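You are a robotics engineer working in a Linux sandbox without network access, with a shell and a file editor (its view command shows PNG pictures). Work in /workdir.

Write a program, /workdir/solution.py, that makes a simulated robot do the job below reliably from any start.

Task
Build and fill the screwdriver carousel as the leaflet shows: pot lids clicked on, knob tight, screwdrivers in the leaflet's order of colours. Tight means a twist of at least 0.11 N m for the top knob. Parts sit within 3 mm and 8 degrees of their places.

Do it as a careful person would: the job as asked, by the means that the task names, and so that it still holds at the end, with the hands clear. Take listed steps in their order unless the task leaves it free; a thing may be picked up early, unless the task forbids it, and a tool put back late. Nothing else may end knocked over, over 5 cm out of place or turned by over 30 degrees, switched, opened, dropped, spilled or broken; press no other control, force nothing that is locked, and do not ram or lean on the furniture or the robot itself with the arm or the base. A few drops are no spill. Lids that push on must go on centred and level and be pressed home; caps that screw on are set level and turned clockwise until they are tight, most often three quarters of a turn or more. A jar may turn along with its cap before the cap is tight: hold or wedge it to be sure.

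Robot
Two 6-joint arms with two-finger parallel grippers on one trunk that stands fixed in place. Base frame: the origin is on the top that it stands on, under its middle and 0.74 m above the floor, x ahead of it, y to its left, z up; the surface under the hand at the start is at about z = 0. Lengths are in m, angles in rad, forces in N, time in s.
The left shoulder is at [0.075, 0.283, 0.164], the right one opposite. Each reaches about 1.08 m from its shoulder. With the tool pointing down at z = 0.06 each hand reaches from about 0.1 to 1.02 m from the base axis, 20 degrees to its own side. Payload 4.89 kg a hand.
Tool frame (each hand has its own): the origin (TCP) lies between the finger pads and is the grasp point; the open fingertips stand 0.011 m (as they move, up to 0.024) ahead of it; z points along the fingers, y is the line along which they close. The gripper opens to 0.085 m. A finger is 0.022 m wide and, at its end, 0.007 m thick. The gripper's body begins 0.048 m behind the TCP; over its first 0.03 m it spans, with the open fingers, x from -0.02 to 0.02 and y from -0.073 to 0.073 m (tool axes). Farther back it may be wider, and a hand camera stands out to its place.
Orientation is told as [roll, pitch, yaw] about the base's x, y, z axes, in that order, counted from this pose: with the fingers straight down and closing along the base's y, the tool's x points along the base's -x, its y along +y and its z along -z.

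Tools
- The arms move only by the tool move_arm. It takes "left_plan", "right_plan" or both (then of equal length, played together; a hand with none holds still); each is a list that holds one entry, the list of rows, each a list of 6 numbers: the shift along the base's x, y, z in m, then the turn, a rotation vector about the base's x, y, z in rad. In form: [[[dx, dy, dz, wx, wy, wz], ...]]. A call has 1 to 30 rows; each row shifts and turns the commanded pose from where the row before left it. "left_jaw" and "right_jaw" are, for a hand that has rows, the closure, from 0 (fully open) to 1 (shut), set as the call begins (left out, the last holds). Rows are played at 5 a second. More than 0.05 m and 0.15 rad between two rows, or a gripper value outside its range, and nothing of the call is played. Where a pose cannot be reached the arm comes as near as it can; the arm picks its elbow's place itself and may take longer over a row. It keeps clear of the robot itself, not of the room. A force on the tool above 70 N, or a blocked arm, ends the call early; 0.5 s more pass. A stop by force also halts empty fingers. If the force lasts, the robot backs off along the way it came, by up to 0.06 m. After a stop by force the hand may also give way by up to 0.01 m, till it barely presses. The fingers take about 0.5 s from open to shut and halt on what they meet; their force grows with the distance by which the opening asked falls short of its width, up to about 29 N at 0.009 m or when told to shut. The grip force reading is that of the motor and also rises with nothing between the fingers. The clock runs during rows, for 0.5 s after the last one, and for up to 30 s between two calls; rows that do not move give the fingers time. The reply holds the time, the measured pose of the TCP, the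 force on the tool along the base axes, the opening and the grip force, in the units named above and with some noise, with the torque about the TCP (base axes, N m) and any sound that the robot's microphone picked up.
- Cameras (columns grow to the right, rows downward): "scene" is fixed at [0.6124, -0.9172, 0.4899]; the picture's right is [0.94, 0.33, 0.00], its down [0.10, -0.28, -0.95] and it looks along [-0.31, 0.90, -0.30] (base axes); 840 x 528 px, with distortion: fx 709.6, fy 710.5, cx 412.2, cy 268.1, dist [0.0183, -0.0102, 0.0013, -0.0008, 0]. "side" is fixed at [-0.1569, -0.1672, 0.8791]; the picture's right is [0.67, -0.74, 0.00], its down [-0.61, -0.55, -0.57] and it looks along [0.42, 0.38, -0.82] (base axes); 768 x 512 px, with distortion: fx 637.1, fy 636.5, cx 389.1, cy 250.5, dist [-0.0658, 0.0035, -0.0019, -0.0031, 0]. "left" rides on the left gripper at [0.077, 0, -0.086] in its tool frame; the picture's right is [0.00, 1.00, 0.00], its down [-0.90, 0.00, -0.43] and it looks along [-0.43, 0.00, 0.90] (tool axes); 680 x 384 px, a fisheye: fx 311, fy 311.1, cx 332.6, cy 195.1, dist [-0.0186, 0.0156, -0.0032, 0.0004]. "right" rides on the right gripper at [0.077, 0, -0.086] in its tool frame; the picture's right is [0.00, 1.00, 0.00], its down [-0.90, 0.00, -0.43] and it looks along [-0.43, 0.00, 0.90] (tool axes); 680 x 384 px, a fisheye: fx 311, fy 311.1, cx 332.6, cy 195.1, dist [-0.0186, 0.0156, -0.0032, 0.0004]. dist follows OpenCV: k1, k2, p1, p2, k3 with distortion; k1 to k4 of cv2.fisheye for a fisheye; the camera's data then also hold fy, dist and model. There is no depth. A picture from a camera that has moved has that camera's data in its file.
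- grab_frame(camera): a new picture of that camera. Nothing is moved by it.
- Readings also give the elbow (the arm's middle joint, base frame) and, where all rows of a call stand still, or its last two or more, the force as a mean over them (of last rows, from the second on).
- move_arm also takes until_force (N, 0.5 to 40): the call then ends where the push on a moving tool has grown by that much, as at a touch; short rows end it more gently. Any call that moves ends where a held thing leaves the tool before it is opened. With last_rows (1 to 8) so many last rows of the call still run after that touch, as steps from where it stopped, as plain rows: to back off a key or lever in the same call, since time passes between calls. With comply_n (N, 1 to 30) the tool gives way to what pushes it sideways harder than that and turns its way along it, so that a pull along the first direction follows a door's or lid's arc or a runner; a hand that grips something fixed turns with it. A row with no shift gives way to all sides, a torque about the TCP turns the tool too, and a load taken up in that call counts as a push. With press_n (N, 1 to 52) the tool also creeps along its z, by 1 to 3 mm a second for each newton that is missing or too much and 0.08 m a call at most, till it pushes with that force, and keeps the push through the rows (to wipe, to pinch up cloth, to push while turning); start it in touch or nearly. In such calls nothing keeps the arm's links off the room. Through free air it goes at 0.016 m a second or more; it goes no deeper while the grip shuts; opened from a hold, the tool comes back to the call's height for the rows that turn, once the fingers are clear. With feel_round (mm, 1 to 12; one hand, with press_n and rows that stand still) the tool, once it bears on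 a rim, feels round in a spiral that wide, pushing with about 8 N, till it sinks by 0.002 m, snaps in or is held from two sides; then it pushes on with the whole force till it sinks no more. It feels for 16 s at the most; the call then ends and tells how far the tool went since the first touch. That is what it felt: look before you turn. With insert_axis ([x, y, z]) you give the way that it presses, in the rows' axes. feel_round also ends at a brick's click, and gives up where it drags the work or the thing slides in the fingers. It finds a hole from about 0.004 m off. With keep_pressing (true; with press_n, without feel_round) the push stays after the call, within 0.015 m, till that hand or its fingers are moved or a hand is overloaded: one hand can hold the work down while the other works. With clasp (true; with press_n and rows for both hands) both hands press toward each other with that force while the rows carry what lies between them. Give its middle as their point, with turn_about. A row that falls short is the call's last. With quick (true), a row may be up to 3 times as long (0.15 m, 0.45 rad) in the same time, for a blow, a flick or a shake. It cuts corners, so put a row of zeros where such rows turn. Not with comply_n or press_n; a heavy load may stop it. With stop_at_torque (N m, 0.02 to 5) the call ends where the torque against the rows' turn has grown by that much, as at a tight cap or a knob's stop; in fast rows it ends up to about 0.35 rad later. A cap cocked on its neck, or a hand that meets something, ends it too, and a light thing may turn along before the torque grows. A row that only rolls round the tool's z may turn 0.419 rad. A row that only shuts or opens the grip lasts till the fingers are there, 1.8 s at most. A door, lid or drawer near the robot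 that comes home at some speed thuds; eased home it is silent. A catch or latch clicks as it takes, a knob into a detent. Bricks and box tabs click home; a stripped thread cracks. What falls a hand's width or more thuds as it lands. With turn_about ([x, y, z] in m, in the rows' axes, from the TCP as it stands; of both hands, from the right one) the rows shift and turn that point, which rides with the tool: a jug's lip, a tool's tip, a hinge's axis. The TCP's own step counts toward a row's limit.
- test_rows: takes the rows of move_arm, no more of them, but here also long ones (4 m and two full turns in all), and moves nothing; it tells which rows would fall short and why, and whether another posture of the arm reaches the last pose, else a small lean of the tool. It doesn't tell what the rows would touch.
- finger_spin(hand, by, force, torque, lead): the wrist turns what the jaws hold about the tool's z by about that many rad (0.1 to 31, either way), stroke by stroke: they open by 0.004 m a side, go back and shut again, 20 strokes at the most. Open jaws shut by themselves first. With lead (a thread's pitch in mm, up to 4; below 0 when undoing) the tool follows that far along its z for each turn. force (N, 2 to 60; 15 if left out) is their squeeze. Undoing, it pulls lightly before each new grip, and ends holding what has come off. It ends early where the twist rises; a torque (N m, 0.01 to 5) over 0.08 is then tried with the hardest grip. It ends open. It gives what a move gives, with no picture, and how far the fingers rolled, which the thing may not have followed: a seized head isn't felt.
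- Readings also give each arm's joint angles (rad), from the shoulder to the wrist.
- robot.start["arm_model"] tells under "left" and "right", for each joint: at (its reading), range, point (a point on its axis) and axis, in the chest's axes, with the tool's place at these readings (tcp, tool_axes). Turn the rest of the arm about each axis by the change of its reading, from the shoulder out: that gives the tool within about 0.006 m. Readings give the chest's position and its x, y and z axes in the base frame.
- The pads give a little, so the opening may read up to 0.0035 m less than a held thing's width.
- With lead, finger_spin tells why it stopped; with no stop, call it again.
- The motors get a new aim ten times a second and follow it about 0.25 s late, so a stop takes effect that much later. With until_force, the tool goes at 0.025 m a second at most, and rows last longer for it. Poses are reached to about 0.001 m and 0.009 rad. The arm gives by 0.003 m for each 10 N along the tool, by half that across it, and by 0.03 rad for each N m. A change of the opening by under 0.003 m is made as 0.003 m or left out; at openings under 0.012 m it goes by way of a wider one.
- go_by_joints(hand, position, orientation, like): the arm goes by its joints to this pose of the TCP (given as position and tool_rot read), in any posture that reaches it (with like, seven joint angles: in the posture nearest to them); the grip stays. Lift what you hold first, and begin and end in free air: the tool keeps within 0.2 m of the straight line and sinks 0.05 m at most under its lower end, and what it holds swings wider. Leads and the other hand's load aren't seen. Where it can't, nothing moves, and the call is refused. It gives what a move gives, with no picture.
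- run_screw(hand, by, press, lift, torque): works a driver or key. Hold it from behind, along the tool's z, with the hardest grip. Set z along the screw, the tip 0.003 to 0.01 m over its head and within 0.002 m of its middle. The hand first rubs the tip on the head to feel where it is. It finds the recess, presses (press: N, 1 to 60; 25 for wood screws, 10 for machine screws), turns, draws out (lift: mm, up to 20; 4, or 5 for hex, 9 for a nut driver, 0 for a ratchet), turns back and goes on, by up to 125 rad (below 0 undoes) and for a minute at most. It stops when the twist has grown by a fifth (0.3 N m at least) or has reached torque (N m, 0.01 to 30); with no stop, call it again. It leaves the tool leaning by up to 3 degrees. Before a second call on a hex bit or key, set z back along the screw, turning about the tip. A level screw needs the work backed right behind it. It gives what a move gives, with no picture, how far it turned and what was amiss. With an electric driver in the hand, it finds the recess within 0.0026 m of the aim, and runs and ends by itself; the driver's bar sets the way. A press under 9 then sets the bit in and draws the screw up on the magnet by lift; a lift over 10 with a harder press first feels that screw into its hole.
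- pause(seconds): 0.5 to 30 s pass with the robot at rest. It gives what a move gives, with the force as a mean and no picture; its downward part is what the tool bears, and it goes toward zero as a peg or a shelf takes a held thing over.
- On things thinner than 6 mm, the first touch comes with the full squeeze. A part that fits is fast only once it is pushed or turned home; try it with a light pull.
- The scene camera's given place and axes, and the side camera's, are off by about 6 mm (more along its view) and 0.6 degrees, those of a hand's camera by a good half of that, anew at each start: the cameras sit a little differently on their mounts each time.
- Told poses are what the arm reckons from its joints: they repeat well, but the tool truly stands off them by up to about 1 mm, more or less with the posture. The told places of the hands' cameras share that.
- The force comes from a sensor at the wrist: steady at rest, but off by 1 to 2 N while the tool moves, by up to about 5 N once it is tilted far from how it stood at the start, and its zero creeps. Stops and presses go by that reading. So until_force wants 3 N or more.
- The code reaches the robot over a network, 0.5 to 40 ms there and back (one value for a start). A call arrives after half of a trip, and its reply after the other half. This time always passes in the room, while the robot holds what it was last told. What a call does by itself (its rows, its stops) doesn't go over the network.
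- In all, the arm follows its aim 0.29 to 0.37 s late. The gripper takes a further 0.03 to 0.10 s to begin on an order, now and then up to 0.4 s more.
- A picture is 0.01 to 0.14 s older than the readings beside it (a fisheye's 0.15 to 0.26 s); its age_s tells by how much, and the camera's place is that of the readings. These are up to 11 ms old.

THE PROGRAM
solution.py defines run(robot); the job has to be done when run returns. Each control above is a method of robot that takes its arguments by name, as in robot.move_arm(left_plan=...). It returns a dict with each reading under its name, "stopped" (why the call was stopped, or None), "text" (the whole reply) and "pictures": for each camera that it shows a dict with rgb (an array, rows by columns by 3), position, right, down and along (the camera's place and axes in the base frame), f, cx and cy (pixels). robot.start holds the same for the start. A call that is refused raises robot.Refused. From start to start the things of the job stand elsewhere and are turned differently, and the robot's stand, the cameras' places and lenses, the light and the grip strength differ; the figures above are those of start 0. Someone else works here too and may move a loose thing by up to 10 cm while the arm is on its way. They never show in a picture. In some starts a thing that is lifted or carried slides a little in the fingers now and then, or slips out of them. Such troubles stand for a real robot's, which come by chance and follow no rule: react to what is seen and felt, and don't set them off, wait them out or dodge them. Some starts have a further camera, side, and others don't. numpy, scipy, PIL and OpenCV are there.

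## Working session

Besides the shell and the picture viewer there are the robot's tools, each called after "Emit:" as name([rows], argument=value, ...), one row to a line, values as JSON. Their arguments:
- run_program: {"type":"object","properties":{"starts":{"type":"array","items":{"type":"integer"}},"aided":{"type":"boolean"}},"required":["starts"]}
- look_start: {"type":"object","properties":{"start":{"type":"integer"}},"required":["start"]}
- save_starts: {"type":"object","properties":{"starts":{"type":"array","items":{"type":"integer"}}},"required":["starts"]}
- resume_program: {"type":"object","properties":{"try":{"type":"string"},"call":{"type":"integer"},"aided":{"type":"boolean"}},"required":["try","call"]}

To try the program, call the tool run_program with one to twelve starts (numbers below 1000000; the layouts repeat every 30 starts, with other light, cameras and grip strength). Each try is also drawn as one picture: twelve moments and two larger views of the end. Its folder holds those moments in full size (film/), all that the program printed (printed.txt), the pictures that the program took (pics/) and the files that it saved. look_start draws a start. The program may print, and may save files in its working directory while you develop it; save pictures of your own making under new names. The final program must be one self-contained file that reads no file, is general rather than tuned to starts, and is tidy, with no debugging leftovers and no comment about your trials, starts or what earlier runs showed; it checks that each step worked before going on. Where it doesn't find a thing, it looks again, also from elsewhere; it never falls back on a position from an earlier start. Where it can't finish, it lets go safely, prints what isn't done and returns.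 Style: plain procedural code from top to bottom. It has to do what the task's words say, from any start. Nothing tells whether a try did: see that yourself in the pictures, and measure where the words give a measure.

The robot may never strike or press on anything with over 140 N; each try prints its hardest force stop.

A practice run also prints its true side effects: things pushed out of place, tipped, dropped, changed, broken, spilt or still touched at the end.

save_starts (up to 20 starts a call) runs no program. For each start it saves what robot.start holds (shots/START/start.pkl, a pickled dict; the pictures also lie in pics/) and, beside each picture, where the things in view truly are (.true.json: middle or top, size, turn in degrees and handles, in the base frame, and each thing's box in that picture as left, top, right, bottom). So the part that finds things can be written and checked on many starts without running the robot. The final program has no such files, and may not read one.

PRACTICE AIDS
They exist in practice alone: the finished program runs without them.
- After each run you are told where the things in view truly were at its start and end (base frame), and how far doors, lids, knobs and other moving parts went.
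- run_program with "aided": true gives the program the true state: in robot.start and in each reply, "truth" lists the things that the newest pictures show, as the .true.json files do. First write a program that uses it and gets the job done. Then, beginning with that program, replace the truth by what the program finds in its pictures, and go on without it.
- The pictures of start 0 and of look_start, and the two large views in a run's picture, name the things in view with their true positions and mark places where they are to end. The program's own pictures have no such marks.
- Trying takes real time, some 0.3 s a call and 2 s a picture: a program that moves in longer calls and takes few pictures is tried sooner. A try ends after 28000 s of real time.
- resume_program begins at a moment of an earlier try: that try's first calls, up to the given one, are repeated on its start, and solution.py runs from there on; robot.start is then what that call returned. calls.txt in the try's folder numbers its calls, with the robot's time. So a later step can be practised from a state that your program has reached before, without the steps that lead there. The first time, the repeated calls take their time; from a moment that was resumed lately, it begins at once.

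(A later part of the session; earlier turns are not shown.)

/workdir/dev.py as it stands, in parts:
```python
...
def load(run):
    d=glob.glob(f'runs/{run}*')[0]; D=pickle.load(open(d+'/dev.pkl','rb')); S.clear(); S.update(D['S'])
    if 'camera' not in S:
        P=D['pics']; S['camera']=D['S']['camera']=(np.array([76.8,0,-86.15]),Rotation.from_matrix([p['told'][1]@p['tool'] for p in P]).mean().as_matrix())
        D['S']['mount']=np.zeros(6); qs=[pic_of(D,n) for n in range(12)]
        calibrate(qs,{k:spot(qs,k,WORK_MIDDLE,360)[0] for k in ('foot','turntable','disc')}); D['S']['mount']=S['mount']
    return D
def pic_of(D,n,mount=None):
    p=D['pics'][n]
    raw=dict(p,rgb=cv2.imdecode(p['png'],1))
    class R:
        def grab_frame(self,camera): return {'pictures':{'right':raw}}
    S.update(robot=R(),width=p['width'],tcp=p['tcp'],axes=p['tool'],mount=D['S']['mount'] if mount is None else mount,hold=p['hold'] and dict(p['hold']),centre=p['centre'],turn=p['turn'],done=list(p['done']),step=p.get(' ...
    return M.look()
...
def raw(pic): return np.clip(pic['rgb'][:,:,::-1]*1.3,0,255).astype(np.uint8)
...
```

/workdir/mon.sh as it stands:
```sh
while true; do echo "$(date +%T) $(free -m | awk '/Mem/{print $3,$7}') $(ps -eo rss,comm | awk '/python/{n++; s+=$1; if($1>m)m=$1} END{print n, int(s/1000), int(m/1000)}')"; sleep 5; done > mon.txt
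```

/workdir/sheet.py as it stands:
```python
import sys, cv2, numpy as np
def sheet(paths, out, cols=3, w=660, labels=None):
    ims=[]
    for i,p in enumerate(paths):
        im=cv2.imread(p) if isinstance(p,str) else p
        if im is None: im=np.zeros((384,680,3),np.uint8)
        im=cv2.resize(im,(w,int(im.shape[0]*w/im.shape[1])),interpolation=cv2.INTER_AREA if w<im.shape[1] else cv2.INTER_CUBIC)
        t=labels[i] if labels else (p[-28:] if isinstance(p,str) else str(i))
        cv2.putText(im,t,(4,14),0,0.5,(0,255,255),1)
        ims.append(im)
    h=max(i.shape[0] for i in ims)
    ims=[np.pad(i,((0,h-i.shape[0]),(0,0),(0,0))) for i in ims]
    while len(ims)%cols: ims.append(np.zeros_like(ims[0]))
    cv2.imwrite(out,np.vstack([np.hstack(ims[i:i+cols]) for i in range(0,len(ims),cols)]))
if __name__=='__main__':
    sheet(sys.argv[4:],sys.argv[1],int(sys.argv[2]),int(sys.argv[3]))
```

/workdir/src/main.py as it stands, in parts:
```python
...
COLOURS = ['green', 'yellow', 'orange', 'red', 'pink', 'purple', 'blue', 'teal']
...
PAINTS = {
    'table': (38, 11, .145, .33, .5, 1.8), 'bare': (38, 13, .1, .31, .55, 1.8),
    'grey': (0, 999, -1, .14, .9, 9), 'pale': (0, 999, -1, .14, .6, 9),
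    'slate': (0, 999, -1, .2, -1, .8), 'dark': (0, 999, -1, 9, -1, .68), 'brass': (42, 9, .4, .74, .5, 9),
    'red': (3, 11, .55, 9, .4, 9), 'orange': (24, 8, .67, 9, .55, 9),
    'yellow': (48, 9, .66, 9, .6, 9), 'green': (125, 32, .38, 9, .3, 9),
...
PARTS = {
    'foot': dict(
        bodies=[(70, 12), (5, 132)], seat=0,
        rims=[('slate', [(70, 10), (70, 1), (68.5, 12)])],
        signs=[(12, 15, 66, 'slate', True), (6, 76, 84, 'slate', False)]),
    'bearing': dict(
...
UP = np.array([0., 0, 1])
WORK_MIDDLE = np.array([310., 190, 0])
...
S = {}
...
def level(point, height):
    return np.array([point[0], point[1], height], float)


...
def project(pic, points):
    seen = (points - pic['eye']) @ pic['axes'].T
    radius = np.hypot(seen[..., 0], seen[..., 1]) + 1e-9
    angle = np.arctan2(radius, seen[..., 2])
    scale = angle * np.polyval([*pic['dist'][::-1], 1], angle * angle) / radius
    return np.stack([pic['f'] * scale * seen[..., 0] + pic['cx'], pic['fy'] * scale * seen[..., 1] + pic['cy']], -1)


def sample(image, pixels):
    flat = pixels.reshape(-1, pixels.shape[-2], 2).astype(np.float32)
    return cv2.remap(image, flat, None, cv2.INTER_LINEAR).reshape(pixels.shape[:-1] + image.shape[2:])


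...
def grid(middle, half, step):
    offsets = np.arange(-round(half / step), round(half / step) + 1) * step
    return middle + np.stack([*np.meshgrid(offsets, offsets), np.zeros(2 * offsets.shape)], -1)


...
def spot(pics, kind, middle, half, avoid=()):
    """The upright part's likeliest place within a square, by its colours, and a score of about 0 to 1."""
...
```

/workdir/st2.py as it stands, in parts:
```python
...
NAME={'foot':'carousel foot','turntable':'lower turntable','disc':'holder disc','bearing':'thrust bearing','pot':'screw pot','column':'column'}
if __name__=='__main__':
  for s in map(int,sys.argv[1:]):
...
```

Emit:
run_program(starts=[71,72,74,75,77,79,80,84,85,86], aided=true)

```text
start 71: the program ran to its end; ended at 83 s after 35 calls; force stops 0; side effects: none; picture: runs/020_start71/film.png
truly, at the start (base frame, m): carousel foot middle [0.265, 0.12, 0.066], turned -91.0 degrees; thrust bearing middle [0.272, 0.453, 0.005], turned -159.0 degrees; lower turntable middle [0.44, 0.02, 0.013], turned -90.0 degrees; screw pot middle [0.114, 0.006, 0.012], turned -74.0 degrees; screw pot middle [0.106, 0.093, 0.012], turned 156.0 degrees; screw pot middle [0.46, 0.207, 0.012], turned -34.0 degrees; column middle [0.56, -0.099, 0.025], turned 104.0 degrees; holder disc middle [0.439, 0.322, 0.01], turned -2.0 degrees; red screwdriver middle [0.26, 0.352, 0.06], turned -92.0 degrees; orange screwdriver middle [0.214, 0.311, 0.06], turned -92.0 degrees; yellow screwdriver middle [0.257, 0.268, 0.06], turned -92.0 degrees; green screwdriver middle [0.217, 0.395, 0.06], turned -92.0 degrees; teal screwdriver middle [0.261, 0.394, 0.06], turned -92.0 degrees; blue screwdriver middle [0.216, 0.353, 0.06], turned -92.0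 degrees; purple screwdriver middle [0.258, 0.31, 0.06], turned -92.0 degrees; pink screwdriver middle [0.213, 0.269, 0.06], turned -92.0 degrees
truly, at the end (base frame, m): carousel foot middle [0.265, 0.12, 0.066], turned -91.0 degrees; thrust bearing middle [0.272, 0.453, 0.005], turned -159.0 degrees; lower turntable middle [0.44, 0.02, 0.013], turned -90.0 degrees; screw pot middle [0.114, 0.006, 0.012], turned -74.0 degrees; screw pot middle [0.106, 0.093, 0.012], turned 156.0 degrees; screw pot middle [0.46, 0.207, 0.012], turned -34.0 degrees; column middle [0.56, -0.099, 0.025], turned 104.0 degrees; holder disc middle [0.439, 0.322, 0.01], turned -2.0 degrees; red screwdriver middle [0.26, 0.352, 0.06], turned -92.0 degrees; orange screwdriver middle [0.214, 0.311, 0.06], turned -92.0 degrees; yellow screwdriver middle [0.257, 0.268, 0.06], turned -92.0 degrees; green screwdriver middle [0.217, 0.395, 0.06], turned -92.0 degrees; teal screwdriver middle [0.261, 0.394, 0.06], turned -92.0 degrees; blue screwdriver middle [0.216, 0.353, 0.06], turned -92.0 degrees; purple screwdriver middle [0.258, 0.31, 0.06], turned -92.0 degrees; pink screwdriver middle [0.213, 0.269, 0.06], turned -92.0 degrees

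start 72: the program ran to its end; ended at 81 s after 34 calls; force stops 0; side effects: none; picture: runs/020_start72/film.png
truly, at the start (base frame, m): carousel foot middle [0.28, 0.115, 0.066], turned -90.0 degrees; thrust bearing middle [0.356, 0.224, 0.005], turned -97.0 degrees; lower turntable middle [0.461, 0.056, 0.013], turned -92.0 degrees; screw pot middle [0.229, -0.029, 0.012], turned -37.0 degrees; screw pot middle [0.084, -0.063, 0.012], turned -5.0 degrees; screw pot middle [0.402, -0.062, 0.012], turned -165.0 degrees; column middle [0.308, -0.01, 0.025], turned 55.0 degrees; holder disc middle [0.435, 0.354, 0.01], turned 36.0 degrees; red screwdriver middle [0.245, 0.337, 0.06], turned -81.0 degrees; orange screwdriver middle [0.208, 0.288, 0.06], turned -81.0 degrees; yellow screwdriver middle [0.258, 0.254, 0.06], turned -81.0 degrees; green screwdriver middle [0.194, 0.371, 0.06], turned -81.0 degrees; teal screwdriver middle [0.238, 0.378, 0.06], turned -81.0 degrees; blue screwdriver middle [0.201, 0.33, 0.06], turned -81.0 degrees; purple screwdriver middle [0.251, 0.295, 0.06], turned -81.0 degrees; pink screwdriver middle [0.215, 0.247, 0.06], turned -81.0 degrees
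truly, at the end (base frame, m): carousel foot middle [0.28, 0.115, 0.066], turned -90.0 degrees; thrust bearing middle [0.356, 0.224, 0.005], turned -97.0 degrees; lower turntable middle [0.461, 0.056, 0.013], turned -92.0 degrees; screw pot middle [0.229, -0.029, 0.012], turned -37.0 degrees; screw pot middle [0.084, -0.063, 0.012], turned -5.0 degrees; screw pot middle [0.402, -0.062, 0.012], turned -165.0 degrees; column middle [0.308, -0.01, 0.025], turned 55.0 degrees; holder disc middle [0.435, 0.354, 0.01], turned 36.0 degrees; red screwdriver middle [0.245, 0.337, 0.06], turned -81.0 degrees; orange screwdriver middle [0.208, 0.288, 0.06], turned -81.0 degrees; yellow screwdriver middle [0.258, 0.254, 0.06], turned -81.0 degrees; green screwdriver middle [0.194, 0.371, 0.06], turned -81.0 degrees; teal screwdriver middle [0.238, 0.378, 0.06], turned -81.0 degrees; blue screwdriver middle [0.201, 0.33, 0.06], turned -81.0 degrees; purple screwdriver middle [0.251, 0.295, 0.06], turned -81.0 degrees; pink screwdriver middle [0.215, 0.247, 0.06], turned -81.0 degrees

start 74: the program ran to its end; ended at 82 s after 34 calls; force stops 0; side effects: none; picture: runs/020_start74/film.png
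truly, at the start (base frame, m): carousel foot middle [0.273, 0.177, 0.066], turned -91.0 degrees; thrust bearing middle [0.301, 0.465, 0.005], turned 51.0 degrees; lower turntable middle [0.444, 0.114, 0.013], turned -97.0 degrees; screw pot middle [0.124, -0.005, 0.012], turned -142.0 degrees; screw pot middle [0.28, 0.024, 0.012], turned -125.0 degrees; screw pot middle [0.121, 0.114, 0.012], turned 169.0 degrees; column middle [0.538, -0.027, 0.025], turned 168.0 degrees; holder disc middle [0.399, 0.342, 0.01], turned -166.0 degrees; red screwdriver middle [0.227, 0.384, 0.06], turned -106.0 degrees; orange screwdriver middle [0.173, 0.356, 0.06], turned -106.0 degrees; yellow screwdriver middle [0.204, 0.304, 0.06], turned -106.0 degrees; green screwdriver middle [0.197, 0.437, 0.06], turned -106.0 degrees; teal screwdriver middle [0.239, 0.425, 0.06], turned -106.0 degrees; blue screwdriver middle [0.185, 0.396, 0.06], turned -106.0 degrees; purple screwdriver middle [0.216, 0.344, 0.06], turned -106.0 degrees; pink screwdriver middle [0.162, 0.316, 0.06], turned -106.0 degrees
truly, at the end (base frame, m): carousel foot middle [0.273, 0.177, 0.066], turned -91.0 degrees; thrust bearing middle [0.301, 0.465, 0.005], turned 51.0 degrees; lower turntable middle [0.444, 0.114, 0.013], turned -97.0 degrees; screw pot middle [0.124, -0.005, 0.012], turned -142.0 degrees; screw pot middle [0.28, 0.024, 0.012], turned -125.0 degrees; screw pot middle [0.121, 0.114, 0.012], turned 169.0 degrees; column middle [0.538, -0.027, 0.025], turned 168.0 degrees; holder disc middle [0.399, 0.342, 0.01], turned -166.0 degrees; red screwdriver middle [0.227, 0.384, 0.06], turned -106.0 degrees; orange screwdriver middle [0.173, 0.356, 0.06], turned -106.0 degrees; yellow screwdriver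 middle [0.204, 0.304, 0.06], turned -106.0 degrees; green screwdriver middle [0.197, 0.437, 0.06], turned -106.0 degrees; teal screwdriver middle [0.239, 0.425, 0.06], turned -106.0 degrees; blue screwdriver middle [0.185, 0.396, 0.06], turned -106.0 degrees; purple screwdriver middle [0.216, 0.344, 0.06], turned -106.0 degrees; pink screwdriver middle [0.162, 0.316, 0.06], turned -106.0 degrees

start 75: the program ran to its end; ended at 80 s after 34 calls; force stops 0; side effects: none; picture: runs/020_start75/film.png
truly, at the start (base frame, m): carousel foot middle [0.279, 0.105, 0.066], turned -89.0 degrees; thrust bearing middle [0.133, 0.099, 0.005], turned -88.0 degrees; lower turntable middle [0.461, 0.096, 0.013], turned -93.0 degrees; screw pot middle [0.23, -0.051, 0.012], turned 82.0 degrees; screw pot middle [0.12, 0.001, 0.012], turned -88.0 degrees; screw pot middle [0.387, -0.05, 0.012], turned -104.0 degrees; column middle [0.289, -0.007, 0.025], turned -133.0 degrees; holder disc middle [0.45, 0.363, 0.01], turned 64.0 degrees; red screwdriver middle [0.269, 0.337, 0.06], turned -90.0 degrees; orange screwdriver middle [0.225, 0.295, 0.06], turned -90.0 degrees; yellow screwdriver middle [0.269, 0.253, 0.06], turned -90.0 degrees; green screwdriver middle [0.224, 0.379, 0.06], turned -90.0 degrees; teal screwdriver middle [0.268, 0.379, 0.06], turned -90.0 degrees; blue screwdriver middle [0.225, 0.337, 0.06], turned -90.0 degrees; purple screwdriver middle [0.269, 0.295, 0.06], turned -90.0 degrees; pink screwdriver middle [0.225, 0.253, 0.06], turned -90.0 degrees
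truly, at the end (base frame, m): carousel foot middle [0.279, 0.105, 0.066], turned -89.0 degrees; thrust bearing middle [0.133, 0.099, 0.005], turned -88.0 degrees; lower turntable middle [0.461, 0.096, 0.013], turned -93.0 degrees; screw pot middle [0.23, -0.051, 0.012], turned 82.0 degrees; screw pot middle [0.12, 0.001, 0.012], turned -88.0 degrees; screw pot middle [0.387, -0.05, 0.012], turned -104.0 degrees; column middle [0.289, -0.007, 0.025], turned -133.0 degrees; holder disc middle [0.45, 0.363, 0.01], turned 64.0 degrees; red screwdriver middle [0.269, 0.337, 0.06], turned -90.0 degrees; orange screwdriver middle [0.225, 0.295, 0.06], turned -90.0 degrees; yellow screwdriver middle [0.269, 0.253, 0.06], turned -90.0 degrees; green screwdriver middle [0.224, 0.379, 0.06], turned -90.0 degrees; teal screwdriver middle [0.268, 0.379, 0.06], turned -90.0 degrees; blue screwdriver middle [0.225, 0.337, 0.06], turned -90.0 degrees; purple screwdriver middle [0.269, 0.295, 0.06], turned -90.0 degrees; pink screwdriver middle [0.225, 0.253, 0.06], turned -90.0 degrees

start 77: the program ran to its end; ended at 81 s after 34 calls; force stops 0; side effects: none; picture: runs/020_start77/film.png
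truly, at the start (base frame, m): carousel foot middle [0.216, 0.166, 0.066], turned -87.0 degrees; thrust bearing middle [0.097, 0.171, 0.005], turned 130.0 degrees; lower turntable middle [0.393, 0.132, 0.013], turned 79.0 degrees; screw pot middle [0.088, 0.052, 0.012], turned 7.0 degrees; screw pot middle [0.258, 0.002, 0.012], turned -106.0 degrees; screw pot middle [0.326, 0.019, 0.012], turned -96.0 degrees; column middle [0.45, 0.004, 0.025], turned -73.0 degrees; holder disc middle [0.367, 0.398, 0.01], turned 151.0 degrees; red screwdriver middle [0.235, 0.387, 0.06], turned -95.0 degrees; orange screwdriver middle [0.187, 0.35, 0.06], turned -95.0 degrees; yellow screwdriver middle [0.227, 0.304, 0.06], turned -95.0 degrees; green screwdriver middle [0.195, 0.433, 0.06], turned -95.0 degrees; teal screwdriver middle [0.239, 0.429, 0.06], turned -95.0 degrees; blue screwdriver middle [0.191, 0.391, 0.06], turned -95.0 degrees; purple screwdriver middle [0.231, 0.345, 0.06], turned -95.0 degrees; pink screwdriver middle [0.183, 0.308, 0.06], turned -95.0 degrees
truly, at the end (base frame, m): carousel foot middle [0.216, 0.166, 0.066], turned -87.0 degrees; thrust bearing middle [0.097, 0.171, 0.005], turned 130.0 degrees; lower turntable middle [0.393, 0.132, 0.013], turned 79.0 degrees; screw pot middle [0.088, 0.052, 0.012], turned 7.0 degrees; screw pot middle [0.258, 0.002, 0.012], turned -106.0 degrees; screw pot middle [0.326, 0.019, 0.012], turned -96.0 degrees; column middle [0.45, 0.004, 0.025], turned -73.0 degrees; holder disc middle [0.367, 0.398, 0.01], turned 151.0 degrees; red screwdriver middle [0.235, 0.387, 0.06], turned -95.0 degrees; orange screwdriver middle [0.187, 0.35, 0.06], turned -95.0 degrees; yellow screwdriver middle [0.227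, 0.304, 0.06], turned -95.0 degrees; green screwdriver middle [0.195, 0.433, 0.06], turned -95.0 degrees; teal screwdriver middle [0.239, 0.429, 0.06], turned -95.0 degrees; blue screwdriver middle [0.191, 0.391, 0.06], turned -95.0 degrees; purple screwdriver middle [0.231, 0.345, 0.06], turned -95.0 degrees; pink screwdriver middle [0.183, 0.308, 0.06], turned -95.0 degrees

start 79: the program ran to its end; ended at 81 s after 34 calls; force stops 0; side effects: none; picture: runs/020_start79/film.png
truly, at the start (base frame, m): carousel foot middle [0.282, 0.117, 0.066], turned -93.0 degrees; thrust bearing middle [0.132, 0.118, 0.005], turned 106.0 degrees; lower turntable middle [0.443, 0.108, 0.013], turned -91.0 degrees; screw pot middle [0.207, -0.02, 0.012], turned 167.0 degrees; screw pot middle [0.134, 0.063, 0.012], turned -68.0 degrees; screw pot middle [0.076, 0.039, 0.012], turned -30.0 degrees; column middle [0.068, 0.102, 0.025], turned 126.0 degrees; holder disc middle [0.449, 0.378, 0.01], turned 76.0 degrees; red screwdriver middle [0.269, 0.34, 0.06], turned -89.0 degrees; orange screwdriver middle [0.225, 0.297, 0.06], turned -89.0 degrees; yellow screwdriver middle [0.27, 0.256, 0.06], turned -89.0 degrees; green screwdriver middle [0.224, 0.381, 0.06], turned -89.0 degrees; teal screwdriver middle [0.268, 0.382, 0.06], turned -89.0 degrees; blue screwdriver middle [0.225, 0.339, 0.06], turned -89.0 degrees; purple screwdriver middle [0.269, 0.298, 0.06], turned -89.0 degrees; pink screwdriver middle [0.226, 0.255, 0.06], turned -89.0 degrees
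truly, at the end (base frame, m): carousel foot middle [0.282, 0.117, 0.066], turned -93.0 degrees; thrust bearing middle [0.132, 0.118, 0.005], turned 106.0 degrees; lower turntable middle [0.443, 0.108, 0.013], turned -91.0 degrees; screw pot middle [0.207, -0.02, 0.012], turned 167.0 degrees; screw pot middle [0.134, 0.063, 0.012], turned -68.0 degrees; screw pot middle [0.076, 0.039, 0.012], turned -30.0 degrees; column middle [0.068, 0.102, 0.025], turned 126.0 degrees; holder disc middle [0.449, 0.378, 0.01], turned 76.0 degrees; red screwdriver middle [0.269, 0.34, 0.06], turned -89.0 degrees; orange screwdriver middle [0.225, 0.297, 0.06], turned -89.0 degrees; yellow screwdriver middle [0.27, 0.256, 0.06], turned -89.0 degrees; green screwdriver middle [0.224, 0.381, 0.06], turned -89.0 degrees; teal screwdriver middle [0.268, 0.382, 0.06], turned -89.0 degrees; blue screwdriver middle [0.225, 0.339, 0.06], turned -89.0 degrees; purple screwdriver middle [0.269, 0.298, 0.06], turned -89.0 degrees; pink screwdriver middle [0.226, 0.255, 0.06], turned -89.0 degrees

start 80: the program ran to its end; ended at 80 s after 34 calls; force stops 0; side effects: none; picture: runs/020_start80/film.png
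truly, at the start (base frame, m): carousel foot middle [0.28, 0.115, 0.066], turned -90.0 degrees; thrust bearing middle [0.194, 0.428, 0.005], turned -57.0 degrees; lower turntable middle [0.443, 0.06, 0.013], turned -90.0 degrees; screw pot middle [0.088, -0.007, 0.012], turned 113.0 degrees; screw pot middle [0.34, -0.016, 0.012], turned -14.0 degrees; screw pot middle [0.153, -0.086, 0.012], turned -9.0 degrees; column middle [0.516, 0.16, 0.025], turned 159.0 degrees; holder disc middle [0.446, 0.283, 0.01], turned -77.0 degrees; red screwdriver middle [0.261, 0.316, 0.06], turned -90.0 degrees; orange screwdriver middle [0.217, 0.274, 0.06], turned -90.0 degrees; yellow screwdriver middle [0.261, 0.232, 0.06], turned -90.0 degrees; green screwdriver middle [0.217, 0.358, 0.06], turned -90.0 degrees; teal screwdriver middle [0.261, 0.358, 0.06], turned -90.0 degrees; blue screwdriver middle [0.217, 0.316, 0.06], turned -90.0 degrees; purple screwdriver middle [0.261, 0.274, 0.06], turned -90.0 degrees; pink screwdriver middle [0.217, 0.232, 0.06], turned -90.0 degrees
truly, at the end (base frame, m): carousel foot middle [0.28, 0.115, 0.066], turned -90.0 degrees; thrust bearing middle [0.194, 0.428, 0.005], turned -57.0 degrees; lower turntable middle [0.443, 0.06, 0.013], turned -90.0 degrees; screw pot middle [0.088, -0.007, 0.012], turned 113.0 degrees; screw pot middle [0.34, -0.016, 0.012], turned -14.0 degrees; screw pot middle [0.153, -0.086, 0.012], turned -9.0 degrees; column middle [0.516, 0.16, 0.025], turned 159.0 degrees; holder disc middle [0.446, 0.283, 0.01], turned -77.0 degrees; red screwdriver middle [0.261, 0.316, 0.06], turned -90.0 degrees; orange screwdriver middle [0.217, 0.274, 0.06], turned -90.0 degrees; yellow screwdriver middle [0.261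, 0.232, 0.06], turned -90.0 degrees; green screwdriver middle [0.217, 0.358, 0.06], turned -90.0 degrees; teal screwdriver middle [0.261, 0.358, 0.06], turned -90.0 degrees; blue screwdriver middle [0.217, 0.316, 0.06], turned -90.0 degrees; purple screwdriver middle [0.261, 0.274, 0.06], turned -90.0 degrees; pink screwdriver middle [0.217, 0.232, 0.06], turned -90.0 degrees

start 84: the program ran to its end; ended at 82 s after 34 calls; force stops 0; side effects: none; picture: runs/020_start84/film.png
truly, at the start (base frame, m): carousel foot middle [0.286, 0.104, 0.066], turned -88.0 degrees; thrust bearing middle [0.042, 0.207, 0.005], turned 14.0 degrees; lower turntable middle [0.451, 0.033, 0.013], turned -95.0 degrees; screw pot middle [0.15, 0.01, 0.012], turned 44.0 degrees; screw pot middle [0.096, 0.008, 0.012], turned 63.0 degrees; screw pot middle [0.32, -0.007, 0.012], turned -127.0 degrees; column middle [0.404, 0.157, 0.025], turned -87.0 degrees; holder disc middle [0.43, 0.372, 0.01], turned -102.0 degrees; red screwdriver middle [0.281, 0.299, 0.06], turned -91.0 degrees; orange screwdriver middle [0.236, 0.258, 0.06], turned -91.0 degrees; yellow screwdriver middle [0.279, 0.215, 0.06], turned -91.0 degrees; green screwdriver middle [0.238, 0.342, 0.06], turned -91.0 degrees; teal screwdriver middle [0.282, 0.341, 0.06], turned -91.0 degrees; blue screwdriver middle [0.237, 0.3, 0.06], turned -91.0 degrees; purple screwdriver middle [0.28, 0.257, 0.06], turned -91.0 degrees; pink screwdriver middle [0.235, 0.216, 0.06], turned -91.0 degrees
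truly, at the end (base frame, m): carousel foot middle [0.286, 0.104, 0.066], turned -88.0 degrees; thrust bearing middle [0.042, 0.207, 0.005], turned 14.0 degrees; lower turntable middle [0.451, 0.033, 0.013], turned -95.0 degrees; screw pot middle [0.15, 0.01, 0.012], turned 44.0 degrees; screw pot middle [0.096, 0.008, 0.012], turned 63.0 degrees; screw pot middle [0.32, -0.007, 0.012], turned -127.0 degrees; column middle [0.404, 0.157, 0.025], turned -87.0 degrees; holder disc middle [0.43, 0.372, 0.01], turned -102.0 degrees; red screwdriver middle [0.281, 0.299, 0.06], turned -91.0 degrees; orange screwdriver middle [0.236, 0.258, 0.06], turned -91.0 degrees; yellow screwdriver middle [0.279, 0.215, 0.06], turned -91.0 degrees; green screwdriver middle [0.238, 0.342, 0.06], turned -91.0 degrees; teal screwdriver middle [0.282, 0.341, 0.06], turned -91.0 degrees; blue screwdriver middle [0.237, 0.3, 0.06], turned -91.0 degrees; purple screwdriver middle [0.28, 0.257, 0.06], turned -91.0 degrees; pink screwdriver middle [0.235, 0.216, 0.06], turned -91.0 degrees

start 85: the program ran to its end; ended at 80 s after 34 calls; force stops 0; side effects: none; picture: runs/020_start85/film.png
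truly, at the start (base frame, m): carousel foot middle [0.277, 0.119, 0.066], turned -96.0 degrees; thrust bearing middle [0.266, -0.028, 0.005], turned 145.0 degrees; lower turntable middle [0.445, 0.043, 0.013], turned -91.0 degrees; screw pot middle [0.083, 0.086, 0.012], turned -130.0 degrees; screw pot middle [0.311, 0.234, 0.012], turned 136.0 degrees; screw pot middle [0.091, -0.006, 0.012], turned 127.0 degrees; column middle [0.324, -0.057, 0.025], turned 104.0 degrees; holder disc middle [0.381, 0.338, 0.01], turned -101.0 degrees; red screwdriver middle [0.232, 0.354, 0.06], turned -91.0 degrees; orange screwdriver middle [0.187, 0.313, 0.06], turned -91.0 degrees; yellow screwdriver middle [0.231, 0.27, 0.06], turned -91.0 degrees; green screwdriver middle [0.189, 0.397, 0.06], turned -91.0 degrees; teal screwdriver middle [0.233, 0.396, 0.06], turned -91.0 degrees; blue screwdriver middle [0.188, 0.355, 0.06], turned -91.0 degrees; purple screwdriver middle [0.231, 0.312, 0.06], turned -91.0 degrees; pink screwdriver middle [0.187, 0.271, 0.06], turned -91.0 degrees
truly, at the end (base frame, m): carousel foot middle [0.277, 0.119, 0.066], turned -96.0 degrees; thrust bearing middle [0.266, -0.028, 0.005], turned 145.0 degrees; lower turntable middle [0.445, 0.043, 0.013], turned -91.0 degrees; screw pot middle [0.083, 0.086, 0.012], turned -130.0 degrees; screw pot middle [0.311, 0.234, 0.012], turned 136.0 degrees; screw pot middle [0.091, -0.006, 0.012], turned 127.0 degrees; column middle [0.324, -0.057, 0.025], turned 104.0 degrees; holder disc middle [0.381, 0.338, 0.01], turned -101.0 degrees; red screwdriver middle [0.232, 0.354, 0.06], turned -91.0 degrees; orange screwdriver middle [0.187, 0.313, 0.06], turned -91.0 degrees; yellow screwdriver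 middle [0.231, 0.27, 0.06], turned -91.0 degrees; green screwdriver middle [0.189, 0.397, 0.06], turned -91.0 degrees; teal screwdriver middle [0.233, 0.396, 0.06], turned -91.0 degrees; blue screwdriver middle [0.188, 0.355, 0.06], turned -91.0 degrees; purple screwdriver middle [0.231, 0.312, 0.06], turned -91.0 degrees; pink screwdriver middle [0.187, 0.271, 0.06], turned -91.0 degrees

start 86: the program ran to its end; ended at 80 s after 34 calls; force stops 0; side effects: none; picture: runs/020_start86/film.png
truly, at the start (base frame, m): carousel foot middle [0.278, 0.102, 0.066], turned -87.0 degrees; thrust bearing middle [0.215, 0.438, 0.005], turned 47.0 degrees; lower turntable middle [0.451, 0.058, 0.013], turned -93.0 degrees; screw pot middle [0.157, -0.097, 0.012], turned -124.0 degrees; screw pot middle [0.389, 0.26, 0.012], turned 11.0 degrees; screw pot middle [0.092, 0.015, 0.012], turned 104.0 degrees; column middle [0.078, 0.075, 0.025], turned 119.0 degrees; holder disc middle [0.432, 0.394, 0.01], turned 65.0 degrees; red screwdriver middle [0.314, 0.316, 0.06], turned -85.0 degrees; orange screwdriver middle [0.273, 0.27, 0.06], turned -85.0 degrees; yellow screwdriver middle [0.321, 0.232, 0.06], turned -85.0 degrees; green screwdriver middle [0.266, 0.354, 0.06], turned -85.0 degrees; teal screwdriver middle [0.31, 0.357, 0.06], turned -85.0 degrees; blue screwdriver middle [0.27, 0.312, 0.06], turned -85.0 degrees; purple screwdriver middle [0.317, 0.274, 0.06], turned -85.0 degrees; pink screwdriver middle [0.277, 0.228, 0.06], turned -85.0 degrees
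truly, at the end (base frame, m): carousel foot middle [0.278, 0.102, 0.066], turned -87.0 degrees; thrust bearing middle [0.215, 0.438, 0.005], turned 47.0 degrees; lower turntable middle [0.451, 0.058, 0.013], turned -93.0 degrees; screw pot middle [0.157, -0.097, 0.012], turned -124.0 degrees; screw pot middle [0.389, 0.26, 0.012], turned 11.0 degrees; screw pot middle [0.092, 0.015, 0.012], turned 104.0 degrees; column middle [0.078, 0.075, 0.025], turned 119.0 degrees; holder disc middle [0.432, 0.394, 0.01], turned 65.0 degrees; red screwdriver middle [0.314, 0.316, 0.06], turned -85.0 degrees; orange screwdriver middle [0.273, 0.27, 0.06], turned -85.0 degrees; yellow screwdriver middle [0.321, 0.232, 0.06], turned -85.0 degrees; green screwdriver middle [0.266, 0.354, 0.06], turned -85.0 degrees; teal screwdriver middle [0.31, 0.357, 0.06], turned -85.0 degrees; blue screwdriver middle [0.27, 0.312, 0.06], turned -85.0 degrees; purple screwdriver middle [0.317, 0.274, 0.06], turned -85.0 degrees; pink screwdriver middle [0.277, 0.228, 0.06], turned -85.0 degrees
```

```bash
cd /workdir; awk 'NR%4==0' mon.txt | tail -32 | tr '\n' ';'; echo; for d in runs/020_*; do echo "$d $(grep -E '^  find' $d/log.txt | awk '{printf "%s:%s ", substr($2,1,3), $(NF-1)}') $(grep END $d/log.txt)"; done
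```

```text
runs/020_start71 tur:1.00 dis:0.98 gre:0.40 yel:0.77 ora:0.71 red:0.76 pin:0.88 pur:0.79 blu:0.67 tea:0.76 col:0.35 pot:0.95 pot:0.94 pot:0.89 lid:0.98 lid:0.95 lid:0.94 bea:0.57 kno:1.00  END [] t 83.1 real 133
runs/020_start72 tur:1.00 dis:0.94 gre:0.39 yel:0.82 ora:0.62 red:0.65 pin:0.87 pur:0.68 blu:0.47 tea:0.76 col:0.81 pot:0.95 pot:0.87 pot:0.85 lid:0.97 lid:0.96 lid:0.91 bea:0.99 kno:1.00  END [] t 81.3 real 147
runs/020_start74 tur:1.00 dis:1.00 gre:0.30 yel:0.78 ora:0.64 red:0.76 pin:0.70 pur:0.80 blu:0.45 tea:0.78 col:0.72 pot:0.96 pot:0.92 pot:0.85 lid:0.96 lid:0.95 lid:0.93 bea:0.83 kno:1.00  END [] t 81.9 real 127
runs/020_start75 tur:1.00 dis:0.99 gre:0.66 yel:0.79 ora:0.52 red:0.72 pin:0.84 pur:0.74 blu:0.69 tea:0.63 col:0.80 pot:0.95 pot:0.94 pot:0.91 lid:0.95 lid:0.92 lid:0.62 bea:0.99 kno:1.00  END [] t 80.5 real 150
runs/020_start77 tur:1.00 dis:0.99 gre:0.21 yel:0.65 ora:0.67 red:0.58 pin:0.83 pur:0.75 blu:0.29 tea:0.51 col:0.85 pot:0.95 pot:0.89 pot:0.83 lid:0.99 lid:0.95 lid:0.81 bea:1.00 kno:1.00  END [] t 81.4 real 137
runs/020_start79 tur:1.00 dis:1.00 gre:0.53 yel:0.80 ora:0.67 red:0.76 pin:0.87 pur:0.78 blu:0.66 tea:0.70 col:0.94 pot:0.93 pot:0.92 pot:0.65 lid:0.94 lid:0.45 lid:0.23 bea:0.98 kno:1.00  END [] t 81.3 real 159
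runs/020_start80 tur:1.00 dis:0.98 gre:0.45 yel:0.79 ora:0.80 red:0.66 pin:0.84 pur:0.78 blu:0.66 tea:0.68 col:0.77 pot:0.91 pot:0.88 pot:0.41 lid:0.99 lid:0.99 lid:0.98 bea:0.60 kno:0.99  END [] t 80.2 real 143
runs/020_start84 tur:1.00 dis:0.96 gre:0.55 yel:0.79 ora:0.59 red:0.65 pin:0.83 pur:0.75 blu:0.49 tea:0.69 col:0.92 pot:0.93 pot:0.87 pot:0.71 lid:0.99 lid:0.94 lid:0.93 bea:0.94 kno:1.00  END [] t 82.4 real 153
runs/020_start85 tur:1.00 dis:0.98 gre:0.14 yel:0.80 ora:0.47 red:0.67 pin:0.80 pur:0.71 blu:0.61 tea:0.60 col:0.90 pot:0.96 pot:0.89 pot:0.68 lid:0.96 lid:0.95 lid:0.95 bea:0.99 kno:0.92  END [] t 80.4 real 137
runs/020_start86 tur:1.00 dis:0.97 gre:0.69 yel:0.73 ora:0.56 red:0.80 pin:0.81 pur:0.80 blu:0.64 tea:0.70 col:0.76 pot:0.90 pot:0.89 pot:0.48 lid:0.99 lid:0.98 lid:0.91 bea:0.87 kno:1.00  END [] t 79.6 real 153awk: fatal: cannot open file `mon.txt' for reading: No such file or directory
```

```bash
cd /workdir && ls mon.* /tmp/mon* 2>&1; which nohup setsid; cat > t8.py <<'E'
from dev import *
def mosaic(run,k=.62):
    D=load(run); pics=[pic_of(D,n) for n in range(12)]
    G=grid(WORK_MIDDLE+5*UP,350,1/k)[::-1]; out=np.zeros(G.shape,np.uint8); best=np.full(G.shape[:2],1e9)
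    for p in pics[:8]:
        px=project(p,G); d=np.linalg.norm(G[...,:2]-p['eye'][:2],axis=2)+1e6*(sample(p['clear'],px)<.99)
        m=d<np.minimum(best,1e5); out[m]=sample(raw(p),px)[m]; best[m]=d[m]
    for t in D['pics'][-1]['loose'] if len(D['pics'])>12 and 0 else (D['pics'][12]['loose'] if len(D['pics'])>12 else D['S']['loose']):
        if t['place'] is not None and t['kind'] not in COLOURS:
            q=(int((t['place'][0]-310+350)*k),int((190+350-t['place'][1])*k)); cv2.circle(out,q,int(22*k),(0,0,255),1); cv2.putText(out,t['kind'][:3],(q[0]+10,q[1]-8),0,.4,(0,0,255),1)
    return out
if __name__=='__main__':
    sheet([mosaic(r) for r in sys.argv[1:]],'v/a.png',3,435,sys.argv[1:])
E
python3 t8.py 020_start79 020_start75 020_start80 020_start86 020_start74 020_start85
```

```text
ls: cannot access '/tmp/mon*': No such file or directory
mon.sh
/bin/nohupwhich: no setsid in (/usr/local/sbin:/usr/local/bin:/usr/sbin:/usr/bin:/sbin:/bin)
```

View /workdir/v/a.png

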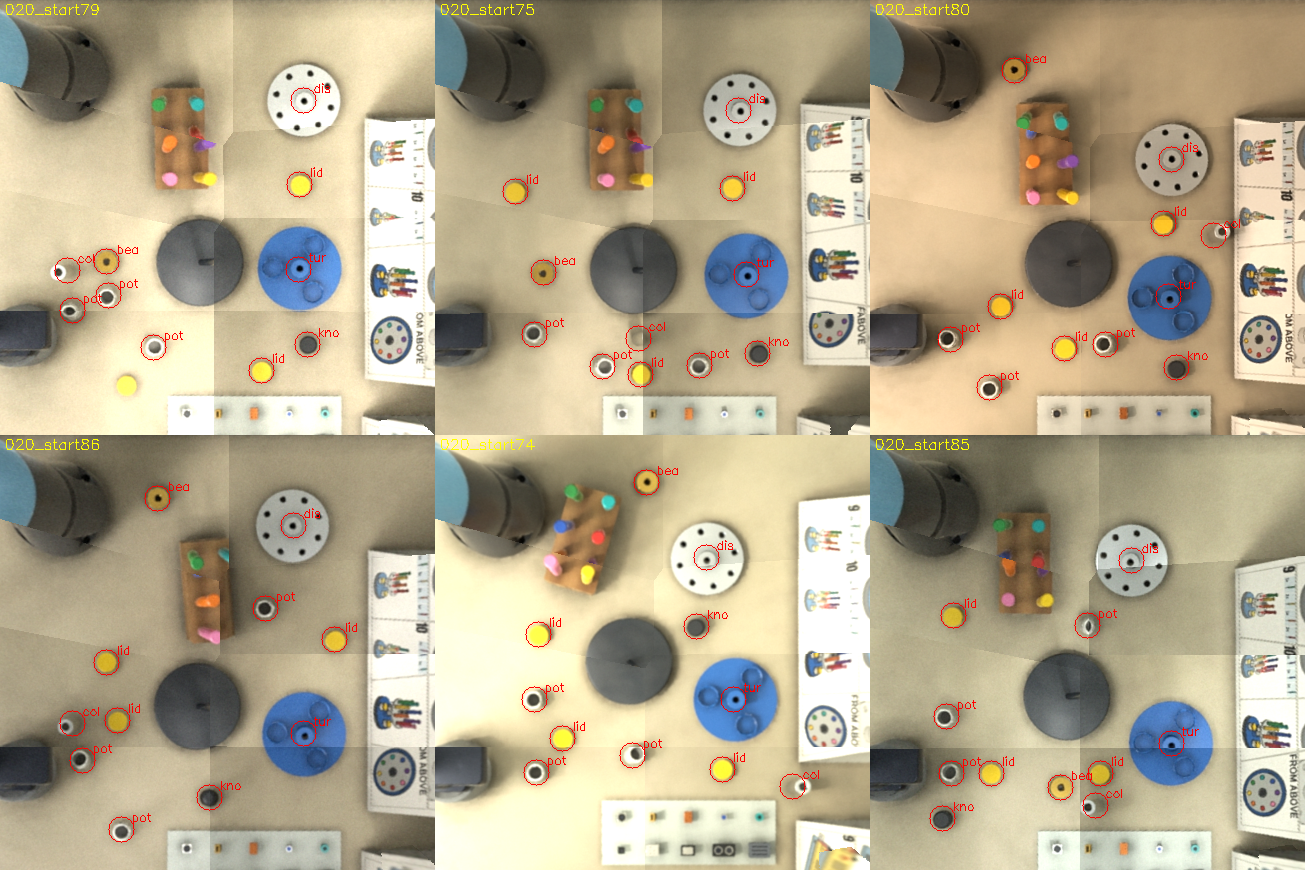

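```bash
cd /workdir && (nohup sh mon.sh >/dev/null 2>&1 &) ; cat > t9.py <<'E'
from dev import *
for run in ('020_start79','020_start74','020_start85','020_start77'):
    D=load(run); print(run,'table',S['table'])
    G=grid(WORK_MIDDLE,230,10); pics=[pic_of(D,n) for n in range(12)]
    C=[np.where((sample(p['clear'],project(p,G))>.99)[...,None]&(np.linalg.norm(G-p['eye'],axis=2)<1.3*p['eye'][2])[...,None],sample(p['rgb'].astype(np.float32),project(p,G)),np.nan) for p in pics]
    m=np.nanmedian(C,0)
    print('  gain',np.array([np.nanmedian((c/m)[...,2]) for c in C]),' mean',np.array([p['rgb'][p['clear']>0].mean() for p in pics]).round())
    t=[t for t in D['pics'][5]['truth']+D['pics'][6]['truth']+D['pics'][4]['truth'] if 'green' in t['name']][0]; c=level(np.array(t['centre'])*1e3,6)
    for n in (4,5,6,7,8,9,10):
        p=pics[n]; o=[]
        for h in (108,78,50):
            px=project(p,(c+h*UP)[None,None]); col=sample(p['image'],px)/np.float32([.91,.98,1.11]); o.append(cv2.cvtColor(col,cv2.COLOR_RGB2HSV).ravel())
        print('   ',n,*o,sample(p['clear'],px).ravel())
E
python3 t9.py 2>&1 | grep -v -i -E "warn|nanmedian"
```

```text
020_start79 table [167.07 155.06 127.46]
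  gain [0.86 1.02 1.07 0.94 1.   1.03 1.04 1.02 1.   0.93 1.   0.9 ]  mean [155. 149. 153. 157. 155. 144. 138. 150. 152. 133. 139. 126.]
    4 [0. 0. 0.] [126.83   0.58   0.73] [115.4    0.51   0.49] [1.]
    5 [130.74   0.54   1.01] [125.56   0.52   0.77] [110.49   0.5    0.63] [1.]
    6 [130.92   0.57   0.88] [132.09   0.58   0.87] [129.81   0.51   0.79] [1.]
    7 [132.75   0.46   1.17] [124.37   0.57   0.62] [163.68   0.58   0.78] [1.]
    8 [0. 0. 0.] [0. 0. 0.] [0. 0. 0.] [0.]
    9 [130.33   0.48   0.93] [225.2    0.59   0.96] [8.36 0.4  0.71] [1.]
    10 [0. 0. 0.] [136.4    0.42   0.51] [126.96   0.42   0.37] [0.]
020_start74 table [179.96 168.02 133.16]
  gain [0.97 1.   1.04 1.   1.05 0.98 0.97 1.   0.96 1.03 0.96 1.  ]  mean [157. 150. 160. 165. 169. 149. 137. 154. 147. 139. 137. 134.]
    4 [0. 0. 0.] [0. 0. 0.] [0. 0. 0.] [0.]
    5 [0. 0. 0.] [0. 0. 0.] [0. 0. 0.] [0.]
    6 [132.86   0.54   0.82] [131.1    0.51   0.79] [101.13   0.42   0.53] [1.]
    7 [133.17   0.51   0.83] [129.02   0.58   0.53] [173.82   0.56   0.76] [1.]
    8 [0. 0. 0.] [0. 0. 0.] [0. 0. 0.] [0.]
    9 [131.55   0.4    0.94] [130.79   0.55   0.68] [117.49   0.52   0.43] [1.]
    10 [0. 0. 0.] [129.36   0.55   0.52] [119.87   0.51   0.34] [0.]
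020_start85 table [145.57 139.62 113.67]
  gain [0.86 0.98 1.09 1.01 0.89 1.01 1.09 1.02 1.   0.98 0.95 1.02]  mean [135. 121. 126. 143. 114. 111. 112. 118. 127. 114. 110. 118.]
    4 [0. 0. 0.] [0. 0. 0.] [118.49   0.57   0.23] [0.]
    5 [0. 0. 0.] [0. 0. 0.] [114.27   0.5    0.47] [1.]
    6 [133.35   0.55   0.75] [132.38   0.54   0.73] [111.09   0.35   0.54] [1.]
    7 [133.53   0.51   1.  ] [128.47   0.6    0.57] [183.31   0.67   1.12] [1.]
    8 [0. 0. 0.] [0. 0. 0.] [0. 0. 0.] [0.]
    9 [132.01   0.46   0.93] [134.24   0.55   0.57] [117.43   0.51   0.3 ] [1.]
    10 [0. 0. 0.] [0. 0. 0.] [117.03   0.55   0.25] [0.]
020_start77 table [151.68 143.84 115.64]
  gain [0.89 0.94 0.99 0.9  1.01 1.   1.07 1.01 0.96 1.06 1.   1.1 ]  mean [153. 139. 136. 145. 154. 132. 124. 137. 128. 135. 123. 138.]
    4 [0. 0. 0.] [0. 0. 0.] [0. 0. 0.] [0.]
    5 [0. 0. 0.] [0. 0. 0.] [0. 0. 0.] [0.]
    6 [131.75   0.52   0.77] [127.38   0.47   0.73] [107.71   0.49   0.48] [1.]
    7 [133.16   0.55   0.93] [128.23   0.58   0.61] [183.78   0.67   1.16] [1.]
    8 [0. 0. 0.] [0. 0. 0.] [0. 0. 0.] [0.]
    9 [130.85   0.42   1.  ] [224.64   0.63   1.29] [260.69   0.35   0.6 ] [1.]
    10 [130.3    0.34   1.06] [144.65   0.54   0.69] [129.12   0.48   0.46] [0.]
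```

```bash
cd /workdir && cat > bench.py <<'E'
from dev import *
import os, json
RUNS=[os.path.basename(d) for d in sorted(glob.glob('runs/006_*')+glob.glob('runs/01[79]_*')+glob.glob('runs/020_*')) if os.path.exists(d+'/dev.pkl')]
def truth_of(run,D):
    s=int(run.split('start')[1])%30; T={}
    for f in glob.glob(f'shots/{s}/pics/*.true.json'):
        j=json.load(open(f)); j=j if isinstance(j,list) else j.get('things',[])
        for t in j:
            if t.get('centre'): T[(t['name'],round(t['centre'][0],2),round(t['centre'][1],2))]=np.array(t['centre'])*1e3
    out={}
    for k,n in dict(column='column',pot='pot',bearing='bearing',disc='disc',turntable='turntable',foot='foot',**{c:c+' screw' for c in COLOURS}).items(): out[k]=[v for kk,v in T.items() if n in kk[0]]
    return out
def prep(run):
    f=f'v/b_{run}.pkl'
    if not os.path.exists(f):
        D=pickle.load(open(f'runs/{run}/dev.pkl','rb'))
        D=load(run); D['pics']=D['pics'][:12]; T=truth_of(run,D); S['mount']=D['S']['mount']
        pics=[pic_of(D,n) for n in range(12)]; av=[(*p[:2],20) for k in ('pot','column','bearing') for p in T[k]]+[(*p[:2],75) for k in ('foot','turntable') for p in T[k]]+[(0,0,80),(75,283,88)]
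        for k,n in (('lid',3),('knob',1)):
            T[k]=[]
            for _ in range(n):
                p,s=spot(pics,k,WORK_MIDDLE,360,av); T[k].append(p); av.append((*p[:2],20))
                if s<.4: print('LOW',run,k,p,s)
        D['T']=T; pickle.dump(D,open(f,'wb'))
    D=pickle.load(open(f,'rb')); S.clear(); S.update(D['S']); return D,[pic_of(D,n) for n in range(12)]
def scores(D,pics,k,others=()):
    T=D['T']; z=PARTS[k].get('rest',0)
    tr=[spot(pics,k,level(p,z),6)[1] for p in T[k]]
    av=[(*p[:2],PARTS[kk]['bodies'][0][0]+4) for kk in (k,'turntable','disc','foot')+tuple(others) for p in T[kk]]+[(0,0,76),(75,283,88)]
    p,s=spot(pics,k,level(WORK_MIDDLE,z),360,av); return min(tr),s,p
if __name__=='__main__':
    for r in RUNS[int(sys.argv[1])::2]:
        try: prep(r)
        except Exception as e: print(r,repr(e))
E
export OMP_NUM_THREADS=1; (python3 bench.py 0 & python3 bench.py 1; wait); ls v/b_* | wc -l; tail -2 mon.txt
```

```text
LOW 017_start6 lid [154. 160.   0.] 0.26471716
LOW 017_start6 lid [440.5 211.    0. ] 0.19174027
LOW 017_start8 lid [317.5 260.5   0. ] 0.09512622
LOW 019_start21 lid [320.5 215.5   0. ] 0.10852951
LOW 020_start85 lid [229.  221.5   0. ] 0.091300845
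LOW 020_start75 lid [296.5 250.    0. ] 0.100478105
LOW 020_start79 lid [164.5 -80.    0. ] 0.23431002
25
17:55:22 761 3223 3 582 287
17:55:27 778 3206 3 592 287
```

```bash
cd /workdir && sed -i "s/+\[(0,0,80),(75,283,88)\]/+[(x,y,r+10) for x,y,r,_ in S['fixed']]/; s/+\[(0,0,76),(75,283,88)\]/+[(x,y,r+10) for x,y,r,_ in S['fixed']]/" bench.py && rm v/b_* && export OMP_NUM_THREADS=1; (python3 bench.py 0 & python3 bench.py 1; wait)
cat > b2.py <<'E'
from bench import *
import importlib, multiprocessing as mp
cv2.setNumThreads(1)
exec(open(sys.argv[1]).read())
def one(r):
    D,pics=prep(r); out={}
    for name,(k,signs,paints,others) in V.items():
        old=PARTS[k]['signs'],dict(PAINTS)
        if signs: PARTS[k]['signs']=signs
        PAINTS.update(paints)
        for p in pics:
            for q in paints: p['paints'].pop(q,None)
        out[name]=scores(D,pics,k,others)
        PARTS[k]['signs']=old[0]; PAINTS.update(old[1])
        for p in pics:
            for q in paints: p['paints'].pop(q,None)
    return out
with mp.Pool(2) as pool: R=pool.map(one,RUNS)
for name in V:
    t=sorted((round(float(o[name][0]),2),r[-7:].replace('start','s').lstrip('_t')) for o,r in zip(R,RUNS)); f=sorted(((round(float(o[name][1]),2),r[-2:],o[name][2][:2].round().astype(int).tolist()) for o,r in zip(R,RUNS)),reverse=True)
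    print(name,'TRUE',' '.join('%.2f:%s'%x for x in t[:6]),'med %.2f'%t[len(t)//2][0],'| FALSE',' '.join('%.2f:%s%s'%x for x in f[:4]).replace(', ',','))
E
cat > v1.py <<'E'
W={'bare':(44,18,.1,.31,.55,2.2),'yellow':(50,12,.66,9,.6,9)}
W2={'bare':(44,18,.1,.33,.25,2.2)}
top=[(49,6.5,10,'grey',True),(49,0,3.5,'dark',True)]
V={'col0':('column',None,{},('pot',)),
'col1':('column',top+[(49,13,16,'grey',False)],{},('pot',)),
'col2':('column',top+[(49,13,16,'grey',False),(24,0,6,'dark',False)],{},('pot',)),
'col3':('column',top+[(49,13,16,'bare',True)],W2,('pot',)),
'lid0':('lid',None,{},()),'lid1':('lid',None,W,()),
'pot0':('pot',None,{},()),'pot1':('pot',None,{**W,**W2},()),
'knob0':('knob',None,{},()),'knob1':('knob',None,W2,()),
'bear0':('bearing',None,{},()),'bear1':('bearing',None,W2,()),
}
E
time python3 b2.py v1.py
```

```text
LOW 017_start6 lid [154. 160.   0.] 0.26471716
LOW 017_start6 lid [440.5 211.    0. ] 0.19174027
LOW 020_start79 lid [164.5 -80.    0. ] 0.23431002
col0 TRUE 0.18:s71 0.20:s23 0.21:s11 0.36:s6 0.59:s3 0.70:s74 med 0.80 | FALSE 0.35:71[128,96] 0.34:t5[150,116] 0.34:21[406,-30] 0.34:13[374,-12]
col1 TRUE 0.26:s3 0.45:s13 0.61:s71 0.67:s23 0.69:s9 0.71:s85 med 0.76 | FALSE 0.21:86[373,246] 0.18:t4[157,170] 0.18:79[216,-4] 0.18:74[276,42]
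col2 TRUE 0.19:s3 0.33:s13 0.45:s77 0.52:s9 0.55:s22 0.61:s71 med 0.73 | FALSE 0.17:86[374,244] 0.17:79[216,-4] 0.17:21[406,-30] 0.17:11[124,96]
col3 TRUE 0.31:s3 0.51:s23 0.56:s71 0.61:s11 0.65:s80 0.71:s6 med 0.88 | FALSE 0.38:t8[572,42] 0.29:t3[168,-48] 0.26:t5[150,116] 0.24:77[253,20]
lid0 TRUE 0.19:s6 0.23:s79 0.60:s8 0.62:s75 0.64:s4 0.66:s5 med 0.84 | FALSE 0.18:10[476,193] 0.17:84[487,176] 0.14:t8[94,258] 0.14:22[456,-170]
lid1 TRUE 0.19:s6 0.23:s79 0.60:s8 0.62:s75 0.64:s4 0.66:s5 med 0.84 | FALSE 0.18:10[476,193] 0.17:84[487,176] 0.14:t8[94,258] 0.14:22[456,-170]
pot0 TRUE 0.00:s6 0.41:s80 0.48:s8 0.49:s86 0.55:s18 0.67:s84 med 0.83 | FALSE 0.26:84[422,158] 0.24:t7[428,260] 0.17:t5[482,-14] 0.17:t4[224,154]
pot1 TRUE 0.00:s6 0.48:s8 0.50:s86 0.60:s18 0.62:s80 0.67:s84 med 0.84 | FALSE 0.26:84[422,158] 0.24:t7[428,260] 0.18:t4[224,154] 0.17:t5[482,-14]
knob0 TRUE 0.62:s6 0.92:s85 0.97:s4 0.97:s5 0.99:s13 0.99:s21 med 1.00 | FALSE 0.64:10[64,286] 0.62:t4[169,198] 0.55:80[160,481] 0.55:21[670,-107]
knob1 TRUE 0.94:s6 0.95:s85 0.98:s5 0.99:s13 0.99:s21 0.99:s3 med 1.00 | FALSE 0.97:80[152,469] 0.96:t9[670,-101] 0.95:75[650,-102] 0.91:t8[668,-116]
bear0 TRUE 0.57:s11 0.57:s71 0.60:s80 0.66:s6 0.83:s21 0.84:s74 med 0.95 | FALSE 0.14:t4[118,-24] 0.14:74[296,444] 0.14:10[79,288] 0.12:t7[136,-4]
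bear1 TRUE 0.66:s11 0.67:s71 0.84:s80 0.85:s21 0.87:s86 0.88:s6 med 0.96 | FALSE 0.15:74[296,444] 0.14:t4[118,-24] 0.14:10[79,288] 0.12:t7[136,-4]
real	3m16.852s
user	6m13.123s
sys	0m2.440s
```

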